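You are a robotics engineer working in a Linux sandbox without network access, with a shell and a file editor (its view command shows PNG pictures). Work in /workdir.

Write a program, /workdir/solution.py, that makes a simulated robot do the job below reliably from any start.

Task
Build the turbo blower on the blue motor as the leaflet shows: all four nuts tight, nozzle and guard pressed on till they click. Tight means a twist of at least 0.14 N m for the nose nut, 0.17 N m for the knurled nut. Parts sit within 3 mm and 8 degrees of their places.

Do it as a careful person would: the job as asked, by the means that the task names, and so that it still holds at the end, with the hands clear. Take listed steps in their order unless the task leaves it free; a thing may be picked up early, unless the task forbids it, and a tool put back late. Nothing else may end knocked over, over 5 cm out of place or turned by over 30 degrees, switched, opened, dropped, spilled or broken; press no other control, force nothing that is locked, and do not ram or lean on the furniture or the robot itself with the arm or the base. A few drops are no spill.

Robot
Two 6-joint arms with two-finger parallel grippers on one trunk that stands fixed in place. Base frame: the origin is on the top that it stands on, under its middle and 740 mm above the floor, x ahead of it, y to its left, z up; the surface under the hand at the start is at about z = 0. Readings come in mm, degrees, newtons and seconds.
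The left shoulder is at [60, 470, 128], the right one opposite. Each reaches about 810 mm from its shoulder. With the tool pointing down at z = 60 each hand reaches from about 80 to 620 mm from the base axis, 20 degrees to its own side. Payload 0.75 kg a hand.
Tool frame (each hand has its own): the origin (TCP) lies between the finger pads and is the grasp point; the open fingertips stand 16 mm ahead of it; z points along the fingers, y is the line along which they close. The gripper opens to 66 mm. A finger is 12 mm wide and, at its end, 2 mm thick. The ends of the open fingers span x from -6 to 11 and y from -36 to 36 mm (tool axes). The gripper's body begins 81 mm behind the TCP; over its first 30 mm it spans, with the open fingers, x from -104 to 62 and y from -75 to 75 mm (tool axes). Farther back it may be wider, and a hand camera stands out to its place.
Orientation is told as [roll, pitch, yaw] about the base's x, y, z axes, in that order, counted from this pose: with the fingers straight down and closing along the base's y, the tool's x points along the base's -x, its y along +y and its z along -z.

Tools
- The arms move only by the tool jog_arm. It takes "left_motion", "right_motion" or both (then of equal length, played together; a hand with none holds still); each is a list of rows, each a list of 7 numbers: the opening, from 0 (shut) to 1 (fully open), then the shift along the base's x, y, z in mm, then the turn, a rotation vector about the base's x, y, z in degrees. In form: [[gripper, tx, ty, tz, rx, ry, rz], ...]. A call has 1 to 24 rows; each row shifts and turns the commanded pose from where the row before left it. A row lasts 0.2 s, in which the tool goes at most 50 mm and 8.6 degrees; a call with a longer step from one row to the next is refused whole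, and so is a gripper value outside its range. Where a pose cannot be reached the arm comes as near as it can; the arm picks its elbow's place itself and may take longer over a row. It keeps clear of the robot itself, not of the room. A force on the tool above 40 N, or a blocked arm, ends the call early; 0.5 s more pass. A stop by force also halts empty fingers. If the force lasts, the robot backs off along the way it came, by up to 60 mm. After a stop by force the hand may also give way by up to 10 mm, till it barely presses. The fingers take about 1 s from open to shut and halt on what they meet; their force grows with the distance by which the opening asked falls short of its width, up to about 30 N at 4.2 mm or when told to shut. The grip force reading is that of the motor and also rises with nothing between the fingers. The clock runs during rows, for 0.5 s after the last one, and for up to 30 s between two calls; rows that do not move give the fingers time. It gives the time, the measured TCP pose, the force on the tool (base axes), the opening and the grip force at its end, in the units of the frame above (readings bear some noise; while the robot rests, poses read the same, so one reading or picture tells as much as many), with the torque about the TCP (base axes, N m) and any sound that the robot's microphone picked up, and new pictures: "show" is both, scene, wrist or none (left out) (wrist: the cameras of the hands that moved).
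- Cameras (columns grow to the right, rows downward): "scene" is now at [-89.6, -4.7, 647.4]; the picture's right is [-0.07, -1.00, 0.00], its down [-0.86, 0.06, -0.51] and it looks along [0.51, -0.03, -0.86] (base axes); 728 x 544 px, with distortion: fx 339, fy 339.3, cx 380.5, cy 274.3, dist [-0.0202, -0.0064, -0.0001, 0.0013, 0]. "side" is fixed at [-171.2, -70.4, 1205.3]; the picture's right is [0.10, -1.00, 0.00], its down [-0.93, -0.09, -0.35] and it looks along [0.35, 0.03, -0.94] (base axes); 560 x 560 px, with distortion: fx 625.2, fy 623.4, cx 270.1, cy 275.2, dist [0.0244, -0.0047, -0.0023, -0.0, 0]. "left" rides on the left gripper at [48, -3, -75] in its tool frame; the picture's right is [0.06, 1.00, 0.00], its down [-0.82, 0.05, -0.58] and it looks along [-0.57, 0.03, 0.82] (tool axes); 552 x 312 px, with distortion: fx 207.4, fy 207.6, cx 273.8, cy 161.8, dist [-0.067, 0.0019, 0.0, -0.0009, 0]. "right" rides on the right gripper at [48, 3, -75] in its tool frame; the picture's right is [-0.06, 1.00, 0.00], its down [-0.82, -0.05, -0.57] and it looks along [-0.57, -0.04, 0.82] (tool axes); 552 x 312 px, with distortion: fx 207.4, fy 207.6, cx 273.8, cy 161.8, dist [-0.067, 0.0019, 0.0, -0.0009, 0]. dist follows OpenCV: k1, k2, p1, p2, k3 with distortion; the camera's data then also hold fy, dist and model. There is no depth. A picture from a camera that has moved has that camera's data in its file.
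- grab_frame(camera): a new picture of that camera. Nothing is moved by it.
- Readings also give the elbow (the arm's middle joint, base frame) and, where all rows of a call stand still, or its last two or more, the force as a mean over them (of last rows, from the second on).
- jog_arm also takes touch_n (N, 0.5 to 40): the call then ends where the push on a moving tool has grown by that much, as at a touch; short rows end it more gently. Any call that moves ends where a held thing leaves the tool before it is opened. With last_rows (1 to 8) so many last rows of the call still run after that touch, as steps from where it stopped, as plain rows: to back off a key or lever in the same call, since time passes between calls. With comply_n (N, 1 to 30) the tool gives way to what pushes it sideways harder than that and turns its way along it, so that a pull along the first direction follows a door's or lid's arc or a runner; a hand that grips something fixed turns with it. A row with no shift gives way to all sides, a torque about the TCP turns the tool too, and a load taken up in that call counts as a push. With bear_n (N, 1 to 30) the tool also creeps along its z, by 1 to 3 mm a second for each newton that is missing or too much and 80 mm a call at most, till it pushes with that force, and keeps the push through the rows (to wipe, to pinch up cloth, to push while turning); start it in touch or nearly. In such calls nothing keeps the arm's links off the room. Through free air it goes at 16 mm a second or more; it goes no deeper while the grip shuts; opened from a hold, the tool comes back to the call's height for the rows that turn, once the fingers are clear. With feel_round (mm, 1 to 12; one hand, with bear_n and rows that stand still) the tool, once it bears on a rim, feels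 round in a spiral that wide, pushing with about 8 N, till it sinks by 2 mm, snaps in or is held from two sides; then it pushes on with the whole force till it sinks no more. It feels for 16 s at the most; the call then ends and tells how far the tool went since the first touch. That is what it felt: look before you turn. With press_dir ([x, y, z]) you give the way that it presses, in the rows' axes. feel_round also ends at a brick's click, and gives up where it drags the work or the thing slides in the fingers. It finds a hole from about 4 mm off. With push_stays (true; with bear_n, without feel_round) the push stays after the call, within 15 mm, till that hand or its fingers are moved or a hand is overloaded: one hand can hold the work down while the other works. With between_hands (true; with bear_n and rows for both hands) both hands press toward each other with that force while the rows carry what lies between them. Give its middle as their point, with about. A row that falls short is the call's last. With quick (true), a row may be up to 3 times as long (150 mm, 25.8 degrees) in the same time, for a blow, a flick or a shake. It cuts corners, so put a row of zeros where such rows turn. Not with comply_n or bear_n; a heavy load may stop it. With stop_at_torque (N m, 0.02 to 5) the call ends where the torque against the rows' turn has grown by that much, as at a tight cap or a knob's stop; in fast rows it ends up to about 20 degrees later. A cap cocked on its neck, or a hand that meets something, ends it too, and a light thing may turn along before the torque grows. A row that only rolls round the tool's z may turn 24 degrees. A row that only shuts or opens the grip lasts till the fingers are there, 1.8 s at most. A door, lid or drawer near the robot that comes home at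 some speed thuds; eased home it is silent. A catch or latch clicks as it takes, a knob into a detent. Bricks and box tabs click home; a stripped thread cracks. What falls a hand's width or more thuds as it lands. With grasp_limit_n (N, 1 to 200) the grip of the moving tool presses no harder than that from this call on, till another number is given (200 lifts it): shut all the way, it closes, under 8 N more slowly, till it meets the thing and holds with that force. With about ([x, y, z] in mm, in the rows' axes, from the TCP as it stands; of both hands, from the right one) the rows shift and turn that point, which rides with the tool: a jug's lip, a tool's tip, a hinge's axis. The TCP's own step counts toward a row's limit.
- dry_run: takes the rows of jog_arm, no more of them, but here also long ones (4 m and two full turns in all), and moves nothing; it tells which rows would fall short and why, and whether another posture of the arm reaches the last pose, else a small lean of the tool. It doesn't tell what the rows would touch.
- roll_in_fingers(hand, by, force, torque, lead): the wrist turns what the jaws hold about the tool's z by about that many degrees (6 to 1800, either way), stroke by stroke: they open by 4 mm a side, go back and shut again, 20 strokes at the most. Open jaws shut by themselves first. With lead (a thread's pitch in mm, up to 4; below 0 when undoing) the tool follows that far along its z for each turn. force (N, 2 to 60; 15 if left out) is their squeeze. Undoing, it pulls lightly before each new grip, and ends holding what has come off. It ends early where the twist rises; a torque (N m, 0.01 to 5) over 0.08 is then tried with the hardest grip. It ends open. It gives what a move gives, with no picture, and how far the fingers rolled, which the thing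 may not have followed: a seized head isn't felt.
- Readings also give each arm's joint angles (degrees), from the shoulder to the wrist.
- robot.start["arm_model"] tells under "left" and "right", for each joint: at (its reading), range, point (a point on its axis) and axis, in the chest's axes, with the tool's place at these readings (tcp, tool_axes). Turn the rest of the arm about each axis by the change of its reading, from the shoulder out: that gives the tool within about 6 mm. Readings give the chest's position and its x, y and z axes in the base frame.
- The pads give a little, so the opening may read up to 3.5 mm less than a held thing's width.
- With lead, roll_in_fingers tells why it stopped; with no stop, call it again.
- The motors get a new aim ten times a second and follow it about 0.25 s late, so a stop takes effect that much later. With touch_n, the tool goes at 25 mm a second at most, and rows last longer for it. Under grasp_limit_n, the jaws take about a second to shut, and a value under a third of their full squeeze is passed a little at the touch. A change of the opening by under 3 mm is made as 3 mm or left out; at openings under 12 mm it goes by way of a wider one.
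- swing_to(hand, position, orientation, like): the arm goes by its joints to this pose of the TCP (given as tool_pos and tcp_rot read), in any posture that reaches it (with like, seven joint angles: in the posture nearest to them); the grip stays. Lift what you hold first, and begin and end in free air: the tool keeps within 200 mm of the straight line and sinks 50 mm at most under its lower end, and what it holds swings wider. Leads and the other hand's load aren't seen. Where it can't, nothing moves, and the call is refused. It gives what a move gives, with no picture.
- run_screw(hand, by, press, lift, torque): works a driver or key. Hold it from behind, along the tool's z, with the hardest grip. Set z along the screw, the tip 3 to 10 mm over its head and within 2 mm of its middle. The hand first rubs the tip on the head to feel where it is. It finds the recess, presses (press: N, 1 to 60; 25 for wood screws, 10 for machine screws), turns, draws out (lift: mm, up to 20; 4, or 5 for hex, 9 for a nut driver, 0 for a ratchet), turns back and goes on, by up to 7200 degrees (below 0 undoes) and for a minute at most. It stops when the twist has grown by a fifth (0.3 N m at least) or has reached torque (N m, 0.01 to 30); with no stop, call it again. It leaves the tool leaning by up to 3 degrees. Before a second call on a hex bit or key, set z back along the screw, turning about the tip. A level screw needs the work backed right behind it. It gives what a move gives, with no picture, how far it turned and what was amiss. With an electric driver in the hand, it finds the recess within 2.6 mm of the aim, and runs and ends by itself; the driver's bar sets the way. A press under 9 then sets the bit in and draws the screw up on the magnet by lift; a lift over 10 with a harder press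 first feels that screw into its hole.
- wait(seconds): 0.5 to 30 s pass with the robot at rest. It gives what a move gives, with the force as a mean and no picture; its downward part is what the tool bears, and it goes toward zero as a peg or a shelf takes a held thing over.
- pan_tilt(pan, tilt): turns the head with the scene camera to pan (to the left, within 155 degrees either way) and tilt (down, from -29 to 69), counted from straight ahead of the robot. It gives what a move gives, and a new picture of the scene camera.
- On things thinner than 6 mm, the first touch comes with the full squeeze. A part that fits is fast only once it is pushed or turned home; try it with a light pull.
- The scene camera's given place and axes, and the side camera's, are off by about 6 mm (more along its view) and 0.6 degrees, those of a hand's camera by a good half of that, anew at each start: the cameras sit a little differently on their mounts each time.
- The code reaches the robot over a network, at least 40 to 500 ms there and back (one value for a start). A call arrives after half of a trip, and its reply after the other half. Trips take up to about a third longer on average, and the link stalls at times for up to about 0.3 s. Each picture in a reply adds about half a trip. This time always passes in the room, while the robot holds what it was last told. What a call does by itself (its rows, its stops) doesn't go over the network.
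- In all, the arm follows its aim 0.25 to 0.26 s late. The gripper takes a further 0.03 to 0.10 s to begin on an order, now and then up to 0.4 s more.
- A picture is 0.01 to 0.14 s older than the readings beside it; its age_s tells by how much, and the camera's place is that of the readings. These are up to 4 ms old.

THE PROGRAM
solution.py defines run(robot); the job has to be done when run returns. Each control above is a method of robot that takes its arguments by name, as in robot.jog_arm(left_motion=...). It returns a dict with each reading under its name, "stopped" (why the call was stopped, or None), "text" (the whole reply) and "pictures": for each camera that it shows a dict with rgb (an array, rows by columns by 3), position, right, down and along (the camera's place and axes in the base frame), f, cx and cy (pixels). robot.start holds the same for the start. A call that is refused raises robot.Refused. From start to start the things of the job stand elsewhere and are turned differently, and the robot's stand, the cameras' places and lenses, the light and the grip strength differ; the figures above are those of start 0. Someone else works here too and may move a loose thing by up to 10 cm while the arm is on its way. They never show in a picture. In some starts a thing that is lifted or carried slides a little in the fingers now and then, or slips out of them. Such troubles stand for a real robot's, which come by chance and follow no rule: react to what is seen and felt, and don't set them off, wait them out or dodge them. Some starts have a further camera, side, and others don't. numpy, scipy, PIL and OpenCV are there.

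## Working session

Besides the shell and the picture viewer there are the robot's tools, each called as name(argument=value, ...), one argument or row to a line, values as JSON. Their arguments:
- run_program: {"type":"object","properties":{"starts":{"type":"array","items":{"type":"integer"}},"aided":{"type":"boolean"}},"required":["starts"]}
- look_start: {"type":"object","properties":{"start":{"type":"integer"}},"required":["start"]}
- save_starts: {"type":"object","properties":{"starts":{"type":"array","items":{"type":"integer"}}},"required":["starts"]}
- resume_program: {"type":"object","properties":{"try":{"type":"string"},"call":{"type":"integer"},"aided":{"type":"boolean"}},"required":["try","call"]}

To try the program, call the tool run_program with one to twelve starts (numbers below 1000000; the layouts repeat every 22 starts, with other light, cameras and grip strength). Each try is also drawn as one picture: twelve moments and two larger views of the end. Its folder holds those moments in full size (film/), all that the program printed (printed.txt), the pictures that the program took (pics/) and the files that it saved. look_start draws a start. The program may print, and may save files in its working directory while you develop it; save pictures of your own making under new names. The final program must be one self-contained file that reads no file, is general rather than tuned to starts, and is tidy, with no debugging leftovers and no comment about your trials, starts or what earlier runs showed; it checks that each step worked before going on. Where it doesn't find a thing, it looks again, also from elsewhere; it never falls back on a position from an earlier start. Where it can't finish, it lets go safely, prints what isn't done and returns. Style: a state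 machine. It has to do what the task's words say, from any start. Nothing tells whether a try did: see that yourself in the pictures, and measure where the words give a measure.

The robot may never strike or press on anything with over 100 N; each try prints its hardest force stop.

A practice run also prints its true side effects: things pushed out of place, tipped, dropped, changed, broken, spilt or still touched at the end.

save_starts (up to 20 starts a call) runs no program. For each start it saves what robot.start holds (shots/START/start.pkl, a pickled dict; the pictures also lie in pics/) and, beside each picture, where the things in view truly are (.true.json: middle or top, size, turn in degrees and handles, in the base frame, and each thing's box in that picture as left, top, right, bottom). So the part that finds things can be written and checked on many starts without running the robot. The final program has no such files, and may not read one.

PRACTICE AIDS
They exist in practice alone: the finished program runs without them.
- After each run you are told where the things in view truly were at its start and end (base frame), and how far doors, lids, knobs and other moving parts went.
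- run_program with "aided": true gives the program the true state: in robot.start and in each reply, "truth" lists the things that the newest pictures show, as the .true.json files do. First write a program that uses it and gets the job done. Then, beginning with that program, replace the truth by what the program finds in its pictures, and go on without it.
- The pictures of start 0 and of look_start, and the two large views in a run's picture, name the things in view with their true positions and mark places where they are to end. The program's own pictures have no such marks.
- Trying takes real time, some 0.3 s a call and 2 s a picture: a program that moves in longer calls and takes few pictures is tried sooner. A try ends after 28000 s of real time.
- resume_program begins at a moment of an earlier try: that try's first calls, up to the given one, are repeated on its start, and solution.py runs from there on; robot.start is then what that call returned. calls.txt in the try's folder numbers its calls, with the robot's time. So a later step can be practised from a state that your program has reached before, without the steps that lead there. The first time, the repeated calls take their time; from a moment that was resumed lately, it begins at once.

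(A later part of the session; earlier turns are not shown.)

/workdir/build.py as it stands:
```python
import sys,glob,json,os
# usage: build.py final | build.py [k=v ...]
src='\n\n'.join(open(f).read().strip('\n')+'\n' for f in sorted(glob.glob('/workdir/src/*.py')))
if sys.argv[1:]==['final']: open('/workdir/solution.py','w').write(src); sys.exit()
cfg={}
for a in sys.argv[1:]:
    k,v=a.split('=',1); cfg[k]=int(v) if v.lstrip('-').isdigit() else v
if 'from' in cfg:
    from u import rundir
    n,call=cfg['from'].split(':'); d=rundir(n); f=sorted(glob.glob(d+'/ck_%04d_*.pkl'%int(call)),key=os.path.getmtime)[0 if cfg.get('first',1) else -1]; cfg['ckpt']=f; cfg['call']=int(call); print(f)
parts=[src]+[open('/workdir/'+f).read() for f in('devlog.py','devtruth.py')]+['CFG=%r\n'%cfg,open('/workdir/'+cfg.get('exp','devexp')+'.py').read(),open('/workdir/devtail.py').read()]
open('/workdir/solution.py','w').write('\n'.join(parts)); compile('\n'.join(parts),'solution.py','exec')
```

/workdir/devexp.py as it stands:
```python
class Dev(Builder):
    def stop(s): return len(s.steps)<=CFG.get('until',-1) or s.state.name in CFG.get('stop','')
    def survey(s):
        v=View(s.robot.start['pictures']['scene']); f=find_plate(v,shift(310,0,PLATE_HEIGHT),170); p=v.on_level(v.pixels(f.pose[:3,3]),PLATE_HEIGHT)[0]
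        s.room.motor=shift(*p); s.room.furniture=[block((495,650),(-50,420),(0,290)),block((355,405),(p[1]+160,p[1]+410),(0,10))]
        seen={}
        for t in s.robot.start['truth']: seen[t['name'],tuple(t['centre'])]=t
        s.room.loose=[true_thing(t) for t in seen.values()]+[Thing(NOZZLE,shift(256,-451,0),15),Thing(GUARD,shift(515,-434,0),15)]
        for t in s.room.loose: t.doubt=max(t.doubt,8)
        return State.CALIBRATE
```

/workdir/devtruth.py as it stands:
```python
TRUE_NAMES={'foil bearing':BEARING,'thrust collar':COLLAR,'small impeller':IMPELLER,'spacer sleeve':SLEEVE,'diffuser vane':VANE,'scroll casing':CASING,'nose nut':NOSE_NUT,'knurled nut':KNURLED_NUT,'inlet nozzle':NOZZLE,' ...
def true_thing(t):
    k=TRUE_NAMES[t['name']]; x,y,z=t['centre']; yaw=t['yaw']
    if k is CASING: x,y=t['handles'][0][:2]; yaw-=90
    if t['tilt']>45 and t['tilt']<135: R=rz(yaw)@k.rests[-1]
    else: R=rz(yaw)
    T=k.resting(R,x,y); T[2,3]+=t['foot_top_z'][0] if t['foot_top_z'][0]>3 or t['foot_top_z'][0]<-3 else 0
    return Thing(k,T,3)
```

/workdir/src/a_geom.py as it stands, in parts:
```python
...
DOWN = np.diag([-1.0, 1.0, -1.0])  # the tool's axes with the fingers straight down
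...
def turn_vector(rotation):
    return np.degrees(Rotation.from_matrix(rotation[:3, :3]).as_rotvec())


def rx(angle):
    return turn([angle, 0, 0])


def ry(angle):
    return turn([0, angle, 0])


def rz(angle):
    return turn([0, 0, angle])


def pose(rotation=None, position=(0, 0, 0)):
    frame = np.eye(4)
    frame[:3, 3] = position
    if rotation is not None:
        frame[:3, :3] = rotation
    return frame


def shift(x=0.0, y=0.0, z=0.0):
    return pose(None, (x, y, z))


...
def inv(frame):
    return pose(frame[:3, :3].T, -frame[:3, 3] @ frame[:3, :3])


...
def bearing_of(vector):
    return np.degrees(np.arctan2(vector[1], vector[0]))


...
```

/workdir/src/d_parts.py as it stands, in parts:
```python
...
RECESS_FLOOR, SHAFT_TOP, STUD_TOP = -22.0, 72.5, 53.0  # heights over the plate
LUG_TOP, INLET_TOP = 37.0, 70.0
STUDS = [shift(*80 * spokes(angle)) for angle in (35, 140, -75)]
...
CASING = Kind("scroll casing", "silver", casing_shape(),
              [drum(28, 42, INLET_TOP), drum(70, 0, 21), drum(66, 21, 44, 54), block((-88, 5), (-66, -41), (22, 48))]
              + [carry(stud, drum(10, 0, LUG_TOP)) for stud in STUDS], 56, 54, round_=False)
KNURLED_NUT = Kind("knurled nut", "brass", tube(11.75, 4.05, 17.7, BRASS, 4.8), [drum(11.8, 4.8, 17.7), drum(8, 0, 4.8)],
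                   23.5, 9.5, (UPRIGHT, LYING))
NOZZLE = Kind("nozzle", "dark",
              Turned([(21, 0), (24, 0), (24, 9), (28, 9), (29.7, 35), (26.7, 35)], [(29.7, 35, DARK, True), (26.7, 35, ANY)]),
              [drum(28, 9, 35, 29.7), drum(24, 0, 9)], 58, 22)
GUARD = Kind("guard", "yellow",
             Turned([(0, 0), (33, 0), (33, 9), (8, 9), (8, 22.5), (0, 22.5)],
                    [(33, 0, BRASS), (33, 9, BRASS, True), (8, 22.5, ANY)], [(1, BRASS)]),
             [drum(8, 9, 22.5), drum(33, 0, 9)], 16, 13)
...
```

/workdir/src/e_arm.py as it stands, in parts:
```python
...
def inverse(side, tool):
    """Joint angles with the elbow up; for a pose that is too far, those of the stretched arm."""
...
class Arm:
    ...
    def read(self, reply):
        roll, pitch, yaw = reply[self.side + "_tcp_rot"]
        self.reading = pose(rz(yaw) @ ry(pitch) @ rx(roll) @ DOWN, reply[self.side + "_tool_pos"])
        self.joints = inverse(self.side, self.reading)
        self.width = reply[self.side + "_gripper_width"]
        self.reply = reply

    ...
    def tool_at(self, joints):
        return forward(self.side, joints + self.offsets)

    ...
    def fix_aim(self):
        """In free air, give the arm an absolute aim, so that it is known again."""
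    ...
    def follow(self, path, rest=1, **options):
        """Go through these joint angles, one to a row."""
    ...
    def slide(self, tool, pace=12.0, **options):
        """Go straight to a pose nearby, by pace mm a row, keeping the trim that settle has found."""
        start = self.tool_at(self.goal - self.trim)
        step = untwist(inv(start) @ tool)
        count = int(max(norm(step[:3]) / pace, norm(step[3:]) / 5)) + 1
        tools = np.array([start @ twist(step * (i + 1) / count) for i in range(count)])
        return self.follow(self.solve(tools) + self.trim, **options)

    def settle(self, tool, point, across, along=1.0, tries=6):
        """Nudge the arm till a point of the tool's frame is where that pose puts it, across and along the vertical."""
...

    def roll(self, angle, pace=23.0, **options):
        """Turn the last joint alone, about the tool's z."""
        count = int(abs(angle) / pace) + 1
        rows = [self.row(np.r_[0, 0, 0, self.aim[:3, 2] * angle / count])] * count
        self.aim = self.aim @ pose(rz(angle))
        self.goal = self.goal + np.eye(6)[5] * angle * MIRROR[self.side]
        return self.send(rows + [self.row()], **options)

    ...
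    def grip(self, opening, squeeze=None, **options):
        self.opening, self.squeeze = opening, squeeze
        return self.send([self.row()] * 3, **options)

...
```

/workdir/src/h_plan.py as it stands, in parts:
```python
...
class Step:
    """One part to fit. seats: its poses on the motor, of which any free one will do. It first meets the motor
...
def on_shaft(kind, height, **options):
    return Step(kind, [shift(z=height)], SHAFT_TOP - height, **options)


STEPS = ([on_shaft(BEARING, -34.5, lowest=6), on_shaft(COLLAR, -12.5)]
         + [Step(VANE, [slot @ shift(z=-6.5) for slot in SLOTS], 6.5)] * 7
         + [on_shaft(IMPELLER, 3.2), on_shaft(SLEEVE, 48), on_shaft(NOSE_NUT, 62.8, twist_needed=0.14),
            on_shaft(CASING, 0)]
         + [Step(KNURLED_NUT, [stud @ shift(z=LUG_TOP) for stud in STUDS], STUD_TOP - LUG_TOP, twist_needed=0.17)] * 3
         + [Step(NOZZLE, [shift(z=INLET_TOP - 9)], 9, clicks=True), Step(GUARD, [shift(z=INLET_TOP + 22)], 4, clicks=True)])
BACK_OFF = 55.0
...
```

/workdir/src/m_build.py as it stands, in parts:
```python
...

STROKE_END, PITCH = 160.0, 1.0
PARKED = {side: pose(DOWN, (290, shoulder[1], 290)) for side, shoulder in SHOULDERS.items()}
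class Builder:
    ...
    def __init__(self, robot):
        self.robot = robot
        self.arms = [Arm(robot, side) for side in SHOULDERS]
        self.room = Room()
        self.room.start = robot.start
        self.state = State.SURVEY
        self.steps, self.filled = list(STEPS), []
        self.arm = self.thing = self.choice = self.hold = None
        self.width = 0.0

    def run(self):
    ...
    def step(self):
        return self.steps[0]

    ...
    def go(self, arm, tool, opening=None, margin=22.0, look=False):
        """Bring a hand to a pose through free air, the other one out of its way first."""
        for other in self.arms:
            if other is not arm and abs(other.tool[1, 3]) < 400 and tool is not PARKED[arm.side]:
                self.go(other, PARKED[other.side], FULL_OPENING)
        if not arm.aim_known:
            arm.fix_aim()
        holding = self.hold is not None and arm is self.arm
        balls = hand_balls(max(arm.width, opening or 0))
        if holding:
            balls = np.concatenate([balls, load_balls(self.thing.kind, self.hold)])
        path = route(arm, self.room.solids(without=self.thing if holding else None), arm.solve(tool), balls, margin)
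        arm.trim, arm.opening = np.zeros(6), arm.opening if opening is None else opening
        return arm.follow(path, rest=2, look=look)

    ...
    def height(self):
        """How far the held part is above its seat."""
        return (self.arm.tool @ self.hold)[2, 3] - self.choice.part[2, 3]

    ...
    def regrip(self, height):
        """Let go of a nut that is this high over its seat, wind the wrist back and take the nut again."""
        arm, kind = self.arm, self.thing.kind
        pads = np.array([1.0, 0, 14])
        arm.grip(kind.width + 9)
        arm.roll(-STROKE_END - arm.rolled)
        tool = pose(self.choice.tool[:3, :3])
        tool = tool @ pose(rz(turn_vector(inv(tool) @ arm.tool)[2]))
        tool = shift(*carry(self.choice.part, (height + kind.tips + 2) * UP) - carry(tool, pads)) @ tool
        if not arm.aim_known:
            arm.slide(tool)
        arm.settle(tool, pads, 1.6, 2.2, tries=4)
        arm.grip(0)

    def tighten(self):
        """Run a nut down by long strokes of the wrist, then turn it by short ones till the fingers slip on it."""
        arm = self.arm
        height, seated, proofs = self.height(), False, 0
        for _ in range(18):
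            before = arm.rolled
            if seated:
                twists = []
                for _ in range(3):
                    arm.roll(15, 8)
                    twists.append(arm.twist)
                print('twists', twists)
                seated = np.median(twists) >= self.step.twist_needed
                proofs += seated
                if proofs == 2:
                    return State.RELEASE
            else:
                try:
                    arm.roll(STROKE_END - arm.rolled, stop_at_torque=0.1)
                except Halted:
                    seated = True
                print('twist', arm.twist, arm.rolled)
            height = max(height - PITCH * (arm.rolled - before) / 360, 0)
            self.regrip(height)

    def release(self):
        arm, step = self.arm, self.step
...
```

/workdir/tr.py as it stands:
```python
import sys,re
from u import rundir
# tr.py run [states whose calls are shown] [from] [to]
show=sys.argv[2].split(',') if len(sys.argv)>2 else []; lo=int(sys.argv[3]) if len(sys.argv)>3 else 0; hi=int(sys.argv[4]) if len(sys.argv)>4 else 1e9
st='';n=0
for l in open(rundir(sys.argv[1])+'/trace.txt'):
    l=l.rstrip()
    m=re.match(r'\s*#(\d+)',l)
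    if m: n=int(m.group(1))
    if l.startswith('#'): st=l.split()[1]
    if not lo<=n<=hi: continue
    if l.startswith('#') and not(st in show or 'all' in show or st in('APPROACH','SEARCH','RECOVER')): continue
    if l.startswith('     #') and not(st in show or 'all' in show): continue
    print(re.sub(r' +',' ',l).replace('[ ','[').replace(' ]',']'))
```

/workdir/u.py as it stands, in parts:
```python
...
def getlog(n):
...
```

View /workdir/v/a.png

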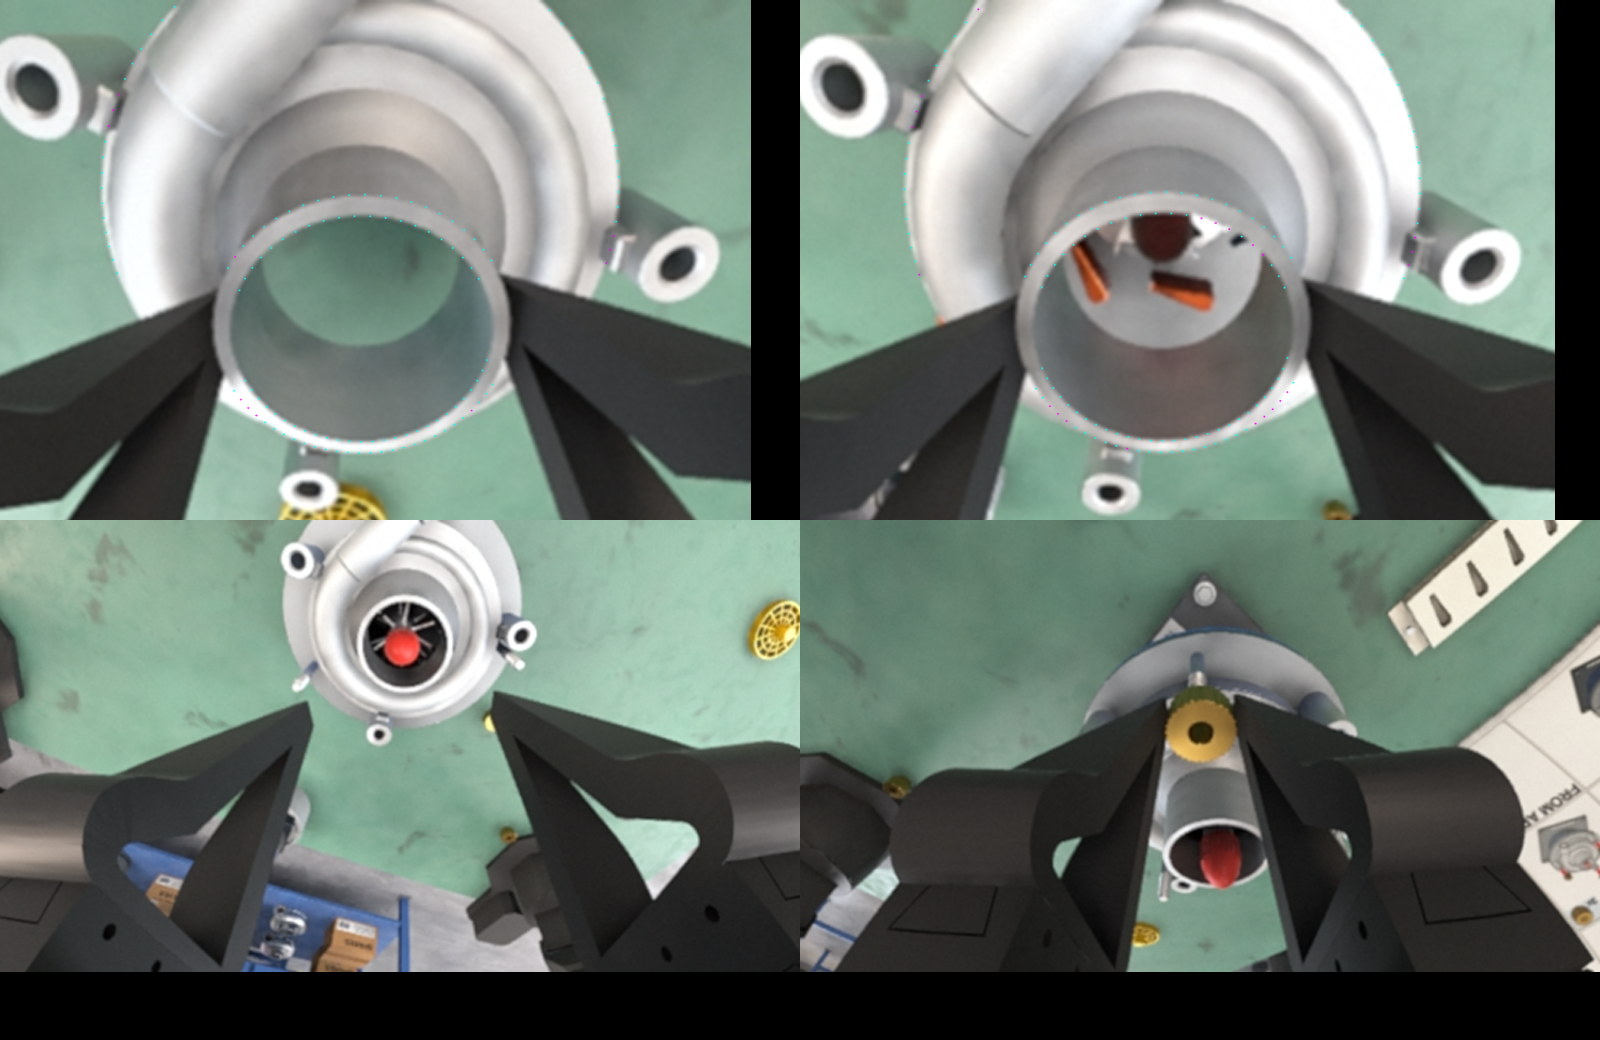

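```bash
cd /workdir && sed -i "s/yaw-=90/yaw+=90/" devtruth.py && cat srv.py && python - <<'EOF'
from dv import *
np.set_printoptions(precision=2,suppress=True,linewidth=200)
L=[e for e in getlog('18_0') if 'r' in e]
prev=None
for e in L:
    r=e['r']
    if 'right_tool_pos' not in r: continue
    ro,p,y=r['right_tcp_rot']; T=pose(rz(y)@ry(p)@rx(ro)@DOWN,r['right_tool_pos']); q=inverse('right',T)
    if 388<=e['n']+302<=406 or 335<=e['n']+302<=341 or 388<=e['n']<=406 or 335<=e['n']<=341:
        rows=np.array(e['kw'].get('right_motion',[[0]*7])); print(e['n'],q,rows[:,1:].sum(0),r['stopped'],r['time_s'])
EOF
```

```text
from dv import *
def cmds(n):
    L=getlog(n); cmd={}; out=[]
    for e in L:
        if 'r' not in e: continue
        r=e['r']; kw=e['kw']
        for h in SG:
            if e['name']=='swing_to' and kw['hand']==h: cmd[h]=pose(rpy(kw['orientation']),kw['position']); path=[cmd[h]]
            elif e['name']=='jog_arm' and h+'_motion' in kw and h in cmd:
                path=[]
                for row in kw[h+'_motion']: cmd[h]=pose(turn(row[4:])@cmd[h][:3,:3],cmd[h][:3,3]+row[1:4]); path.append(cmd[h])
                if r['stopped'] or 'bear_n' in kw: del cmd[h]; continue
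            else:
                if e['name']=='roll_in_fingers': cmd.pop(kw['hand'],None)
                continue
            q=inverse(h,pose(rpy(r[h+'_tcp_rot']),r[h+'_tool_pos'])); out.append(dict(n=e['n'],h=h,c=inverse(h,cmd[h]),q=q,qr=np.delete(r[h+'_joint angles'],2),path=inverse(h,np.array(path)),t=r['time_s']))
    return out
if __name__=='__main__':
    p={}
    for o in cmds(11):
        if o['n']>=30 and o['h'] in p:
            a=p[o['h']]; print(o['n'],len(o['path']),'dc',np.clip(o['c']-a['c'],-9.99,9.99),'dq',np.clip(o['qr']-a['qr'],-9.99,9.99),'err',o['qr']-o['c'],'q3 %.0f'%o['q'][2])
        p[o['h']]=o
335 [  57.94   27.64   61.47    0.2    91.46 -160.86] [ 2.63 -4.28 21.42  1.67 -1.06  0.06] None 795.3
336 [  57.96   27.65   61.36    0.29   91.52 -160.63] [0. 0. 0. 0. 0. 0.] None 797.0
337 [  58.21   27.64   61.22    0.53   91.48 -104.18] [   0.      0.      0.      6.43   12.59 -319.91] stopped in row 4 (right hand): the torque grew by the amount asked; the commanded pose is now the measured one 798.8
338 [  58.22   27.58   61.3     0.51   91.56 -104.37] [0. 0. 0. 0. 0. 0.] None 801.1
339 [  57.81   27.68   60.54    1.65   92.27 -160.92] [ 0.    0.    0.    0.62  0.01 55.82] None 802.6
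340 [  57.53   27.63   60.66    1.39   91.47 -161.93] [ 2.95 -4.2  15.93  1.95 -1.72  0.56] None 803.7
341 [  57.85   27.36   62.13    0.41   90.79 -161.14] [-3.2  -0.6  -6.67 -0.97 -0.69 -0.79] None 804.8
388 [ 66.58  32.98  52.38   0.78  95.17 113.65] [ 32.14 299.56  87.92  -0.41   1.32  -3.54] None 900.6
389 [ 66.58  32.72  54.55   0.92  93.09 113.62] [ 1.36 -3.48  9.42  2.21 -0.46 -0.1 ] None 902.1
390 [ 66.61  32.01  54.49   1.08  93.46 113.67] [-3.57  0.22  6.71  0.14 -0.05  0.11] None 903.3
391 [ 66.61  31.49  57.16   1.27  91.01 113.63] [  0.13   0.32 -14.92  -0.15   0.06   0.05] None 905.4
392 [ 66.52  30.58  59.89   1.19  88.02 113.71] [0. 0. 0. 0. 0. 0.] stopped in row 3 (right hand): it sank and bears again, or is held from two sides; the commanded pose is now the measured one 908.4
393 [ 66.9   30.64  59.79   0.13  88.03 160.1 ] [  0.     0.     0.    -0.4    1.5  -46.27] None 910.3
394 [ 66.91  30.63  59.82   0.13  88.   160.12] [0. 0. 0. 0. 0. 0.] None 912.6
395 [  66.96   32.3    57.32   -0.37   90.52 -159.34] [  0.     0.     0.     2.76 -10.38 319.82] None 916.3
396 [  67.02   32.35   56.15   -0.42   92.09 -159.3 ] [ 0.27 -0.23  4.78 -0.76  0.06 -0.3 ] None 917.5
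397 [  66.67   30.76   58.54    1.11   89.96 -159.62] [-1.38 -3.21 12.86  3.24  0.42  0.12] None 918.6
398 [  66.38   30.64   60.18    1.25   88.51 -159.95] [  1.75   0.4  -14.42  -0.97   0.43  -0.03] None 919.6
399 [  66.51   30.69   58.99    1.21   89.56 -159.8 ] [-1.46  3.66 -4.19 -0.8   0.36  0.11] None 920.8
400 [  66.51   31.04   58.87    1.21   89.32 -159.8 ] [ 0.83 -1.06 -7.   -0.27  0.12 -0.06] None 921.9
401 [  66.43   31.11   58.86    1.25   89.36 -159.88] [0. 0. 0. 0. 0. 0.] None 923.4
402 [ 66.22  30.09  61.1    1.6   87.04 160.05] [   0.      0.      0.    -10.56   12.86 -319.97] None 928.7
403 [ 66.23  30.08  61.13   1.6   87.02 160.06] [0. 0. 0. 0. 0. 0.] None 930.6
404 [  66.38   32.08   59.33    1.15   88.79 -159.04] [  0.     0.     0.    10.54 -12.84 319.57] None 934.5
405 [  66.39   32.06   59.34    1.15   88.79 -158.63] [-0.07 -0.   -0.89 -0.03  0.03 -0.79] None 935.6
406 [  66.61   31.02   57.41    1.19   90.78 -158.57] [-2.81 -0.54 33.36  2.32 -1.03  0.22] None 936.8
```

```bash
cd /workdir && python - <<'EOF'
s=open('src/m_build.py').read()
s=s.replace('''        arm.grip(kind.width + 9)
        arm.roll(-STROKE_END - arm.rolled)
        tool = pose(self.choice.tool[:3, :3])
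        tool = tool @ pose(rz(turn_vector(inv(tool) @ arm.tool)[2]))
''','''        arm.grip(kind.width + 9)
        if not arm.aim_known:
            arm.fix_aim()
        arm.roll(-STROKE_END - arm.rolled)
        tool = pose(self.choice.tool[:3, :3])
        tool = tool @ pose(rz(bearing_of((inv(tool) @ arm.tool)[:, 0])))
''')
s=s.replace('''        if not arm.aim_known:
            arm.slide(tool)
        arm.settle(tool, pads, 1.6, 2.2, tries=4)
        arm.grip(0)
''','''        arm.settle(tool, pads, 1.6, 2.2, tries=4)
        arm.relax()
        arm.grip(0)
''')
s=s.replace('''            before = arm.rolled
            if seated:''','''            self.regrip(height)
            before = arm.rolled
            if seated:''')
s=s.replace('''/ 360, 0)
            self.regrip(height)
''','''/ 360, 0)
''')
open('src/m_build.py','w').write(s)
s=open('src/e_arm.py').read()
s=s.replace('''    def roll(self,''','''    def relax(self):
        """Aim at the place where the arm is, so that it does not creep on."""
        if self.lean[:5].any() or self.trim.any():
            self.goal, self.lean, self.trim = self.joints, np.zeros(6), np.zeros(6)
            self.follow([self.joints], rest=0)

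    def roll(self,''')
open('src/e_arm.py','w').write(s)
EOF
cat > exp1.py <<'EOF'
exec(open('/workdir/devexp.py').read())
class Dev(Dev):
    def one(s):
        if not hasattr(s,'fixed'):
            s.fixed=1
            for t in s.room.loose:
                if t.kind is CASING: t.pose=t.pose@pose(rz(180))
                if t.kind is GUARD: t.pose=shift(513,-438,0)
        return getattr(s,s.state.name.lower())()
EOF
python build.py exp=exp1 from=18_0:356 stop=PRESS
```

```text
/workdir/runs/018_start0/ck_0356_NEXT.pkl
```

resume_program(
  try="runs/018_start0",
  call=356,
  aided=true,
)

```text
start 0: the program ran to its end; ended at 1019 s after 93 calls; force stops 0; side effects: none; picture: runs/019_start0/film.png
truly, at the start (base frame, mm): foil bearing middle [425.0, 78.0, 11.0], turned -8.0 degrees; thrust collar middle [321.0, 387.0, 8.0], turned 58.0 degrees; small impeller middle [230.0, 233.0, 23.0], turned 158.0 degrees; spacer sleeve middle [196.0, -67.0, 8.0], turned -18.0 degrees; diffuser vane middle [303.0, 62.0, 12.0], turned 120.0 degrees; diffuser vane middle [298.0, 180.0, 12.0], turned 89.0 degrees; diffuser vane middle [221.0, 117.0, 12.0], turned 32.0 degrees; diffuser vane middle [358.0, 457.0, 12.0], turned 52.0 degrees; diffuser vane middle [317.0, 266.0, 12.0], turned 115.0 degrees; diffuser vane middle [288.0, 119.0, 12.0], turned 63.0 degrees; diffuser vane middle [429.0, 279.0, 12.0], turned -137.0 degrees; scroll casing middle [380.0, -275.0, 35.0], turned 177.0 degrees; nose nut middle [131.0, 197.0, 10.0], turned -84.0 degrees; knurled nut middle [223.0, -298.0, 9.0], turned -41.0 degrees; knurled nut middle [262.0, -202.0, 9.0], turned -178.0 degrees; knurled nut middle [108.0, -344.0, 9.0], turned 106.0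 degrees
truly, at the end (base frame, mm): small impeller middle [320.0, -50.0, 108.0], turned 84.0 degrees; spacer sleeve middle [320.0, -50.0, 138.0], turned -3.0 degrees; diffuser vane middle [145.0, 21.0, 3.0], turned -139.0 degrees; diffuser vane middle [371.0, -38.0, 88.0], turned 73.0 degrees; diffuser vane middle [298.0, -3.0, 88.0], turned 176.0 degrees; diffuser vane middle [279.0, -82.0, 88.0], turned -81.0 degrees; diffuser vane middle [343.0, -3.0, 88.0], turned 124.0 degrees; diffuser vane middle [270.0, -38.0, 88.0], turned -133.0 degrees; diffuser vane middle [361.0, -82.0, 88.0], turned 22.0 degrees; scroll casing middle [315.0, -59.0, 119.0], turned -90.0 degrees; nose nut middle [320.0, -50.0, 158.0], turned -38.0 degrees; knurled nut middle [259.0, 2.0, 131.0], turned -55.0 degrees; knurled nut middle [262.0, -202.0, 9.0], turned -178.0 degrees; knurled nut middle [108.0, -344.0, 9.0], turned 106.0 degrees; inlet nozzle middle [254.0, -452.0, 18.0], turned -56.0 degrees; inlet guard middle [513.0, -438.0, 12.0], turned 110.0 degrees
Traceback (most recent call last):
  File "solution.py", line 1513, in _s
    try: return _send(arm,rows,look,**o)
                ~~~~~^^^^^^^^^^^^^^^^^^^
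  File "solution.py", line 642, in send
    raise Halted(reason)
<run_path>.Halted: out of reach
end RELEASE left 5 calls 449
```

```bash
cd /workdir && python tr.py 19_0 INSERT,RELEASE,TIGHTEN,PRESS | grep -v 'rows 3 w 2[23]' | grep -v 'rows 3 w 3[23]' | cut -c1-200 | head -150
```

```text
#356 APPROACH scroll casing left 6
 sharpen scroll casing share 0.95 n 234 [-1.82 0.45 -0.53 -0.03 -0.02 0.15]
 in_hand scroll casing share 0.94 n 156 [0.18 -0.03 0.37 -0.22 0.1 0.01]
 in_hand scroll casing share 0.85 n 142 [0.28 0.26 -5.27 0.21 -0.25 -0.02]
#365 INSERT scroll casing left 6
 #366 r rows 2 w 56.3 gf 29 F [-1. -1. -2.] rel [-0.2 1.26 68.07 -1.02 0.49 0.2]
 #367 r rows 2 w 56.3 gf 28 F [11. 19. 1.] rel [-0.44 0.74 76.66 -0.11 0.08 -0.01]
 #368 r rows 2 w 56.3 gf 29 F [17. 26. 8.] rel [0.27 -0.67 77.07 0.11 0.08 -0.01]
 #369 r rows 2 w 56.3 gf 29 F [2. 4. -2.] rel [0.17 -0.87 77.28 0.11 0.08 -0.01]
 #370 r rows 2 w 56.3 gf 28 F [-5. -8. -5.] rel [-1.26 0.73 78.89 0.34 0.09 -0.02]
 #371 r rows 2 w 56.3 gf 29 F [-7. -10. -9.] rel [1.16 -0.38 78.69 0.33 0.09 -0.02]
 #372 r rows 2 w 56.3 gf 28 F [0. -2. -6.] rel [0.41 -1.06 78.98 0.2 0.13 -0.12]
 #373 r rows 8 w 56.3 gf 29 F [17. 25. 6.] rel [0.04 -0.01 64.86 0.02 0.26 -0.11]
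 #374 r rows 15 w 56.3 gf 28 F [13. 21. 7.] rel [0.47 0.46 1.19 0.71 -0.39 0.03]
#374 RELEASE scroll casing left 6
 #375 r rows 3 w 63.3 gf 0 F [-8. -11. -6.] rel [0.22 -0.42 1.68 0.57 -0.35 0.03]
 #376 r rows 13 w 63.3 gf 0 F [-13. -20. -13.] TRUE [([84.0, 154.0], [316.0, -59.0], -90.0, 0)]
#376 APPROACH knurled nut left 5
 sharpen knurled nut share 0.85 n 87 [0.41 0.68 -0.31 -0.01 -0.01 -0.]
 in_hand knurled nut share 0.81 n 81 [0.3 -0.18 -0.29 -0.11 -0.74 -0.09]
 in_hand knurled nut share 0.74 n 74 [0.04 -0.04 -0.5 -0.11 -0.33 -0.01]
#388 INSERT knurled nut left 5
 #390 r rows 2 w 22.8 gf 30 F [-7. -17. -8.] rel [-0.7 0.35 22.02 -0.34 -0.19 -0.16]
 #391 r rows 2 w 22.8 gf 30 F [7. 15. 0.] rel [-0.75 0.13 22.22 -0.45 -0.28 -0.16]
 #392 r rows 2 w 22.8 gf 30 F [10. 26. 5.] rel [0.4 -0.07 21.42 -0.45 -0.29 -0.06]
 #393 r rows 7 w 22.8 gf 30 F [11. 25. 4.] rel [0.89 -0.19 9.84 -0.24 -0.09 -0.05]
#393 TIGHTEN knurled nut left 5
 #395 r rows 14 w 32.5 gf 0 F [11. 24. 5.] rel [1.26 0.26 9.15 -1.36 0.33 -72.14]
 #396 r rows 2 w 32.5 gf 0 F [-2. -6. -6.] rel [-0.35 -2.52 10.63 -1.55 0.07 -71.84]
 #397 r rows 2 w 32.5 gf 0 F [-10. -20. -5.] rel [-1.72 -0.63 8.95 -1.44 0.39 -71.74]
 #398 r rows 1 w 32.5 gf 0 F [3. 10. 3.] rel [-1.66 -0.39 8.74 -1.36 0.33 -71.74]
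 #400 r rows 15 w 22.8 gf 29 F [2. 4. 1.] rel [-0.46 0.09 8.15 -0.49 0.01 -31.55] {'stop_at_torque': 0.1}
twist 0.05058630191078783 159.99999999999997
 #402 r rows 15 w 32.5 gf 0 F [-3. -8. -4.] rel [-1.26 -0.77 7.84 -1.42 0.24 -71.84]
 #404 r rows 15 w 22.8 gf 30 F [-2. -6. -0.] rel [-0.19 0.05 7.44 -0.71 -0.03 -31.35] {'stop_at_torque': 0.1}
twist 0.035161822284761356 159.99999999999997
 #406 r rows 15 w 32.5 gf 0 F [-2. -4. -3.] rel [-2.13 -0.42 7.64 -1.51 0.31 -71.84]
 #407 r rows 2 w 32.5 gf 0 F [8. 23. 3.] rel [0.21 -1.57 3.73 -1.55 0.07 -71.74]
 #408 r rows 2 w 32.5 gf 0 F [-9. -17. -6.] rel [0.36 -0.77 8.44 -1.42 0.24 -71.74]
 #409 r rows 1 w 32.5 gf 0 F [5. 13. 5.] rel [0.32 -0.63 7.74 -1.42 0.24 -71.74]
 #411 r rows 15 w 22.4 gf 30 F [7. 15. 7.] rel [0.42 -0.4 6.74 -0.68 0.07 -31.44] {'stop_at_torque': 0.1}
twist 0.0769150024841977 159.99999999999997
 #413 r rows 15 w 32.5 gf 0 F [1. -1. -1.] rel [1.28 -0.29 8.14 -1.26 0.12 -72.04]
 #414 r rows 2 w 32.5 gf 0 F [1. -1. 5.] rel [-1. -1.65 4.64 -1.26 0.12 -71.94]
 #415 r rows 1 w 32.5 gf 0 F [2. 4. 1.] rel [-1.04 -1.79 4.43 -1.32 0.03 -71.94]
 #417 r rows 15 w 22.8 gf 30 F [2. 2. 0.] rel [0.67 -0.46 3.73 -0.58 -0.28 -31.15] {'stop_at_torque': 0.1}
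twist 0.052133772102756555 160.0
 #419 r rows 15 w 32.5 gf 0 F [3. 4. 0.] rel [-0.06 -1.15 3.13 -1.24 -0.03 -71.94]
 #421 r rows 15 w 22.8 gf 30 F [3. 1. -1.] rel [0.85 -0.45 2.13 -0.61 -0.38 -31.25] {'stop_at_torque': 0.1}
twist 0.05356127510364766 160.0
 #423 r rows 15 w 32.5 gf 0 F [1. 3. 0.] rel [0.37 -2.36 2.81 -1.26 -0.42 -71.74]
 #424 r rows 2 w 32.5 gf 0 F [-9. -20. -5.] rel [-0.56 -1.56 2.72 -1.21 -0.19 -71.54]
 #425 r rows 1 w 32.5 gf 0 F [4. 13. 6.] rel [-0.31 -1.79 2.02 -1.13 -0.25 -71.54]
 #427 r rows 15 w 22.8 gf 30 F [5. 9. 4.] rel [1.09 -0.54 1.32 -0.54 -0.51 -31.05] {'stop_at_torque': 0.1}
twist 0.07940513304869341 160.0
 #429 r rows 15 w 32.5 gf 0 F [-5. -11. -6.] rel [0.48 -2.23 1.51 -1.32 -0.51 -71.74]
 #431 r rows 15 w 22.8 gf 30 F [-0. 3. 1.] rel [-1.95 -0.94 1.23 0.41 -0.34 29.85] {'stop_at_torque': 0.1} stopped in row 14 (right hand): the torque grew by the amount asked
twist 0.012503053683845904 98.52972641270384
 #434 r rows 13 w 32.5 gf 0 F [1. 2. -0.] rel [0.71 -0.87 0.92 -0.64 -0.49 -71.44]
 #435 r rows 2 w 32.5 gf 0 F [11. 24. 4.] rel [-0.92 -0.35 -1.45 -1.61 0.51 -71.33]
 #436 r rows 2 w 32.5 gf 0 F [1. 4. -8.] rel [-0.17 -0.78 1.95 -1.59 0.36 -71.34]
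 #437 r rows 1 w 32.5 gf 0 F [4. 9. 4.] rel [-0.2 -0.3 2.45 -1.61 0.51 -71.34]
twists [0.17341180722234648, 0.24662439317619797, 0.25301672921983126]
twists [0.22431618986080193, 0.3127690309377558, 0.24249048678134197]
#447 RELEASE knurled nut left 5
 #448 r rows 3 w 31.5 gf 0 F [2. 5. 1.] rel [-1.35 -1.77 1.95 -2.54 0.63 -116.43]
 #449 r rows 25 w 31.5 gf 0 F [-7. -18. -7.] TRUE [([122.0, 140.0], [259.0, 2.0], -55.0, 0)]
Traceback (most recent call last):
 File "solution.py", line 1537, in run
 b.state=b.one() if hasattr(b,'one') else getattr(b,b.state.name.lower())()
 ~~~~~^^
 File "solution.py", line 1472, in one
 return getattr(s,s.state.name.lower())()
 ~~~~~~~~~~~~~~~~~~~~~~~~~~~~~~~^^
 File "solution.py", line 1420, in release
 arm.slide(shift(z=step.entry + 20) @ self.choice.tool, 8, look=True)
 ~~~~~~~~~^^^^^^^^^^^^^^^^^^^^^^^^^^^^^^^^^^^^^^^^^^^^^^^^^^^^^^^^^^^
 File "solution.py", line 675, in slide
 return self.follow(self.solve(tools) + self.trim, **options)
 ~~~~~~~~~~~^^^^^^^^^^^^^^^^^^^^^^^^^^^^^^^^^^^^^^^^^^
 File "solution.py", line 667, in follow
 return self.send(rows + [self.row()] * rest, **options)
 ~~~~~~~~~^^^^^^^^^^^^^^^^^^^^^^^^^^^^^^^^^^^^^^^
 File "solution.py", line 1513, in _s
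 try: return _send(arm,rows,look,**o)
 ~~~~~^^^^^^^^^^^^^^^^^^^
 File "solution.py", line 642, in send
 raise Halted(reason)
<run_path>.Halted: out of reach
```

```bash
cd /workdir && python - <<'EOF'
s=open('src/m_build.py').read()
s=s.replace('''        self.hold = None
        arm.slide(shift(z=step.entry + 20) @ self.choice.tool, 8, look=True)
''','''        rise = max(step.entry + 12, step.kind.height - step.kind.tips + 8) - self.height()
        self.hold = None
        arm.slide(shift(z=rise) @ arm.tool_at(arm.goal - arm.trim), 8, look=True)
''')
s=s.replace("STROKE_END, PITCH = 160.0, 1.0","STROKE_END, PITCH = 160.0, 1.1")
open('src/m_build.py','w').write(s)
s=open('src/d_parts.py').read()
s=s.replace("LUG_TOP, INLET_TOP = 37.0, 70.0","CASING_SEAT, LUG_TOP, INLET_TOP = 1.5, 38.0, 70.0")
open('src/d_parts.py','w').write(s)
s=open('src/h_plan.py').read()
s=s.replace('''            on_shaft(CASING, 0)]
         + [Step(KNURLED_NUT, [stud @ shift(z=LUG_TOP) for stud in STUDS], STUD_TOP - LUG_TOP, twist_needed=0.17)] * 3
         + [Step(NOZZLE, [shift(z=INLET_TOP - 9)], 9, clicks=True), Step(GUARD, [shift(z=INLET_TOP + 22)], 4, clicks=True)])''','''            on_shaft(CASING, CASING_SEAT)]
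         + [Step(KNURLED_NUT, [stud @ shift(z=NUT_SEAT) for stud in STUDS], STUD_TOP - NUT_SEAT, twist_needed=0.17)] * 3
         + [Step(NOZZLE, [shift(z=NOZZLE_SEAT)], 9, clicks=True), Step(GUARD, [shift(z=GUARD_SEAT)], 4, clicks=True)])''')
s=s.replace("STEPS = (","NUT_SEAT, NOZZLE_SEAT, GUARD_SEAT = CASING_SEAT + np.array([LUG_TOP, INLET_TOP - 9, INLET_TOP + 22])\nSTEPS = (")
open('src/h_plan.py','w').write(s)
EOF
cat > exp1.py <<'EOF'
exec(open('/workdir/devexp.py').read())
class Dev(Dev):
    def one(s):
        if not hasattr(s,'fixed2'):
            s.fixed2=1
            s.filled=[(k,x) for k,x in s.filled]
        return getattr(s,s.state.name.lower())()
EOF
python build.py exp=exp1 from=19_0:447 stop=PRESS
```

```text
/workdir/runs/019_start0/ck_0447_RELEASE.pkl
```

resume_program(
  try="runs/019_start0",
  call=447,
  aided=true,
)

```text
start 0: the program ran to its end; ended at 1367 s after 167 calls; force stops 0; side effects: tb nozzle is still touched; picture: runs/020_start0/film.png
truly, at the start (base frame, mm): foil bearing middle [425.0, 78.0, 11.0], turned -8.0 degrees; thrust collar middle [321.0, 387.0, 8.0], turned 58.0 degrees; small impeller middle [230.0, 233.0, 23.0], turned 158.0 degrees; spacer sleeve middle [196.0, -67.0, 8.0], turned -18.0 degrees; diffuser vane middle [303.0, 62.0, 12.0], turned 120.0 degrees; diffuser vane middle [298.0, 180.0, 12.0], turned 89.0 degrees; diffuser vane middle [221.0, 117.0, 12.0], turned 32.0 degrees; diffuser vane middle [358.0, 457.0, 12.0], turned 52.0 degrees; diffuser vane middle [317.0, 266.0, 12.0], turned 115.0 degrees; diffuser vane middle [288.0, 119.0, 12.0], turned 63.0 degrees; diffuser vane middle [429.0, 279.0, 12.0], turned -137.0 degrees; scroll casing middle [380.0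, -275.0, 35.0], turned 177.0 degrees; nose nut middle [131.0, 197.0, 10.0], turned -84.0 degrees; knurled nut middle [223.0, -298.0, 9.0], turned -41.0 degrees; knurled nut middle [262.0, -202.0, 9.0], turned -178.0 degrees; knurled nut middle [108.0, -344.0, 9.0], turned 106.0 degrees
truly, at the end (base frame, mm): small impeller middle [320.0, -50.0, 108.0], turned 84.0 degrees; spacer sleeve middle [320.0, -50.0, 138.0], turned -3.0 degrees; diffuser vane middle [145.0, 21.0, 3.0], turned -139.0 degrees; diffuser vane middle [371.0, -38.0, 88.0], turned 73.0 degrees; diffuser vane middle [298.0, -3.0, 88.0], turned 176.0 degrees; diffuser vane middle [279.0, -82.0, 88.0], turned -81.0 degrees; diffuser vane middle [342.0, -3.0, 88.0], turned 124.0 degrees; diffuser vane middle [270.0, -38.0, 88.0], turned -133.0 degrees; scroll casing middle [316.0, -59.0, 119.0], turned -90.0 degrees; nose nut middle [320.0, -50.0, 158.0], turned -38.0 degrees; knurled nut middle [259.0, 2.0, 131.0], turned -65.0 degrees; knurled nut middle [341.0, -127.0, 131.0], turned 8.0 degrees; knurled nut middle [386.0, -4.0, 131.0], turned -126.0 degrees; inlet nozzle middle [319.0, -50.0, 164.0], turned -52.0 degrees; inlet guard middle [513.0, -438.0, 12.0], turned 110.0 degrees; leaflet middle [616.0, 192.0, 133.0], turned -84.0 degrees
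end PRESS left 2 calls 614
```

```bash
cd /workdir && python tr.py 20_0 INSERT,RELEASE,TIGHTEN,PRESS | grep -v 'rows 3 w 2[23]' | grep -v 'rows 3 w 3[23]' | grep -v 'rows [12] w 3[23]' | cut -c1-200 | head -150
```

```text
#447 RELEASE knurled nut left 5
 #448 r rows 3 w 31.5 gf 0 F [4. 10. 3.] rel [-1.31 -1. 1.66 -2.39 0.86 -116.63]
 #449 r rows 4 w 31.5 gf 0 F [-10. -21. -7.] TRUE [([122.0, 140.0], [259.0, 2.0], -65.0, 0)]
#449 APPROACH knurled nut left 4
 sharpen knurled nut share 0.86 n 88 [-0.63 -0.75 -0.3 0.02 0.01 -0.]
 in_hand knurled nut share 0.82 n 82 [0.12 -0.16 -0.3 0.5 0.06 -0.1]
 in_hand knurled nut share 0.77 n 77 [-0. 0.16 -0.25 0.51 -0.45 0.02]
#459 INSERT knurled nut left 4
 #461 r rows 7 w 22.8 gf 30 F [2. 4. 11.] rel [0.71 0.05 6.28 -0.14 -0.26 0.]
#461 TIGHTEN knurled nut left 4
 #463 r rows 6 w 32.9 gf 0 F [1. 1. 5.] rel [-0.06 1.28 3.34 0.27 1.35 92.21]
 #467 r rows 15 w 22.8 gf 30 F [6. 6. 1.] rel [0.13 -0.32 4.03 0.67 1.81 132.59] {'stop_at_torque': 0.1}
twist 0.059047448389178164 160.00000000000003
 #469 r rows 15 w 32.5 gf 0 F [-1. -3. -4.] rel [-1.31 -1.06 3.51 0.75 1.82 92.1]
 #471 r rows 15 w 22.8 gf 30 F [9. 10. 3.] rel [-0.3 -1.15 3.12 0.84 1.88 132.59] {'stop_at_torque': 0.1}
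twist 0.06564522435814363 160.00000000000003
 #473 r rows 15 w 32.5 gf 0 F [1. 0. -0.] rel [-1.64 -1.53 3.51 0.59 1.98 92.21]
 #478 r rows 15 w 22.4 gf 30 F [-4. -7. -3.] rel [-0.12 -1.05 3.66 0.23 1.46 132.6] {'stop_at_torque': 0.1}
twist 0.04514676381693188 159.99999999999997
 #480 r rows 15 w 32.5 gf 0 F [2. 3. 1.] rel [-0.71 -0.83 4.06 0.11 1.2 92.11]
 #482 r rows 15 w 22.4 gf 30 F [-2. -4. -2.] rel [0.43 -0.51 3.56 0.17 1.35 132.8] {'stop_at_torque': 0.1}
twist 0.06820235671368337 159.99999999999997
 #484 r rows 15 w 32.5 gf 0 F [6. 4. 3.] rel [0.13 -1.02 3.86 0.11 1.04 92.11]
 #486 r rows 15 w 22.8 gf 30 F [-6. -8. -6.] rel [0.74 -0.14 2.46 -0.05 1.46 132.7] {'stop_at_torque': 0.1}
twist 0.03341761138008101 159.99999999999997
 #488 r rows 15 w 32.5 gf 0 F [7. 9. 4.] rel [-0.2 -0.46 2.65 0.27 1.04 92.01]
 #490 r rows 15 w 22.8 gf 30 F [6. 5. 1.] rel [0.36 -0.57 2.05 0.28 1.58 132.6] {'stop_at_torque': 0.1}
twist 0.03621864400407227 159.99999999999997
 #492 r rows 15 w 32.5 gf 0 F [4. 5. 2.] rel [-0.71 0.01 2.64 0.42 1.2 92.5]
 #496 r rows 15 w 22.8 gf 30 F [-3. -4. 0.] rel [0.43 0.43 -2.95 -0.24 -1.87 -174.18] {'stop_at_torque': 0.1} stopped in row 14 (right hand): the torque grew by the amount asked
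twist -0.04036103846184595 106.47768108232601
 #499 r rows 13 w 32.5 gf 0 F [9. 8. 3.] rel [1.47 0.1 -3.44 0.43 0.72 91.91]
twists [0.3281850960034176, 0.22207351897310745, 0.29194155923685694]
twists [0.30143630027748824, 0.20224772718740489, 0.26301801803624314]
#512 RELEASE knurled nut left 4
 #513 r rows 3 w 31.5 gf 0 F [-1. -1. -0.] rel [-0.82 0.4 0.04 0.32 0.76 47.3]
 #514 r rows 5 w 31.5 gf 0 F [1. 2. -8.] TRUE [([122.0, 140.0], [341.0, -127.0], 8.0, 0)]
#514 APPROACH knurled nut left 3
 sharpen knurled nut share 0.81 n 82 [-0.31 -1.69 -0.35 -0.01 -0.01 -0.]
 in_hand knurled nut share 0.67 n 67 [0.33 -0.28 -0.2 -0.75 -0.09 -0.6]
 in_hand knurled nut share 0.66 n 67 [0. -0.31 -0.13 -0.38 -0.12 -0.4]
#523 INSERT knurled nut left 3
 #525 r rows 2 w 22.8 gf 30 F [-9. -15. -5.] rel [-0.1 0.09 23.77 0.09 -0.45 0.04]
 #526 r rows 2 w 22.8 gf 29 F [17. 24. 4.] rel [-0.19 0.04 14.24 0.02 -0.76 0.03]
 #527 r rows 2 w 22.8 gf 30 F [-5. -8. -8.] rel [0.96 -0.39 16.33 0. -0.98 0.01]
 #528 r rows 2 w 22.8 gf 30 F [17. 27. 7.] rel [-1.2 0.39 20.53 -0.03 0.32 0.04]
 #529 r rows 2 w 22.8 gf 30 F [15. 22. 5.] rel [0.59 0.28 20.24 -0.03 0.32 0.04]
 #530 r rows 7 w 22.8 gf 30 F [16. 26. 5.] rel [-0.34 -0.19 7.64 -0.12 0.37 0.07]
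#530 TIGHTEN knurled nut left 3
 #536 r rows 15 w 22.8 gf 30 F [7. 13. 6.] rel [-0.16 1.5 10.61 8.43 -4.37 47.12] {'stop_at_torque': 0.1}
twist 0.05356831489321089 160.00000000000003
 #538 r rows 15 w 32.9 gf 0 F [4. 10. 3.] rel [1.57 -0.66 7.44 1.25 -0.55 7.56]
 #540 r rows 15 w 22.8 gf 30 F [-7. -9. -9.] rel [0.21 1.25 10.51 8.44 -4.36 47.22] {'stop_at_torque': 0.1}
twist 0.065560245072167 160.00000000000003
 #542 r rows 15 w 32.5 gf 0 F [3. 5. 0.] rel [1.5 -0.19 7.65 1.29 -0.46 7.35]
 #544 r rows 15 w 0.0 gf 24 F [2. 7. 2.] rel [4.08 5.63 16.8 18.09 -11.56 104.56] {'stop_at_torque': 0.1} stopped in row 12 (right hand): the held thing left the tool
twist 0.03004579461414648 100.79331951744463
 #547 r rows 13 w 32.9 gf 0 F [2. 4. 0.] rel [7.46 3.16 15.32 1.6 -1.17 7.15]
twists [0.10225422542269465, 0.09126888743486207, 0.11582548301594416]
 #559 r rows 15 w 22.8 gf 29 F [1. 1. 0.] rel [1.13 1.93 8.13 8.12 -5.47 47.22] {'stop_at_torque': 0.1}
twist 0.031416688618402036 160.0
 #561 r rows 15 w 32.9 gf 0 F [6. 11. 6.] rel [1.54 -0.29 9.39 1.38 -1.17 7.48]
 #566 r rows 15 w 23.1 gf 31 F [2. 3. 0.] rel [0.32 1.83 4.53 8.22 -5.58 47.31] {'stop_at_torque': 0.1}
twist 0.05953244348401753 159.99999999999997
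 #568 r rows 15 w 33.2 gf 0 F [8. 13. 6.] rel [1.43 -0.42 3.56 1.43 -1.53 7.65]
 #570 r rows 15 w 23.1 gf 30 F [-8. -13. -3.] rel [0.23 1.78 4.03 8.23 -5.57 47.41] {'stop_at_torque': 0.1}
twist 0.0349019665340865 159.99999999999997
 #572 r rows 15 w 33.2 gf 0 F [-7. -10. -6.] rel [2.64 0.33 3.06 1.64 -1.75 7.5]
 #577 r rows 15 w 22.8 gf 30 F [-2. -3. -4.] rel [0.29 1.41 4.73 8.05 -5.25 47.32] {'stop_at_torque': 0.1}
twist 0.11609305732323001 160.0
 #579 r rows 15 w 32.9 gf 0 F [-1. -3. -3.] rel [1.81 0.37 2.87 1.29 -1.35 7.39]
 #581 r rows 15 w 22.8 gf 30 F [-7. -10. -1.] rel [1.67 -1.77 3.07 -1.01 -0.01 -5.43] {'stop_at_torque': 0.1} stopped in row 3 (right hand): the torque grew by the amount asked
twist -0.23952994578112663 -146.6299375691705
twists [0.200888397787384, 0.28343647509185915, 0.276369197369434]
twists [0.2117189406844512, 0.24942178539859605, 0.27595602268353053]
#597 RELEASE knurled nut left 3
 #598 r rows 3 w 31.8 gf 0 F [5. 9. 4.] rel [-0.43 -2.03 3.78 -5.72 3.59 -36.33]
 #599 r rows 4 w 31.8 gf 0 F [-15. -22. -8.] TRUE [([122.0, 140.0], [386.0, -4.0], -126.0, 0)]
#599 APPROACH nozzle left 2
 sharpen nozzle share 0.98 n 190 [0.78 0.07 -0.73 0. 0.13 -0.]
 in_hand nozzle share 0.88 n 169 [-0.19 -0.03 0.59 0.06 0.26 0.01]
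 in_hand nozzle share 0.33 n 63 [-0.55 0.18 -0.59 -0.08 1.44 0.01]
#611 INSERT nozzle left 2
 #612 r rows 3 w 58.1 gf 28 F [15. 23. 8.] rel [0.07 0.38 11.02 -0.47 0.15 0.05]
 #613 r rows 8 w 58.1 gf 28 F [10. 14. 6.] rel [-0.08 0.28 5.24 0.11 -0.37 -0.04]
 #614 r rows 2 w 58.1 gf 29 F [10. 14. 12.] rel [-0.14 0.21 4.45 0.31 -0.58 -0.03]
#614 PRESS nozzle left 2
```

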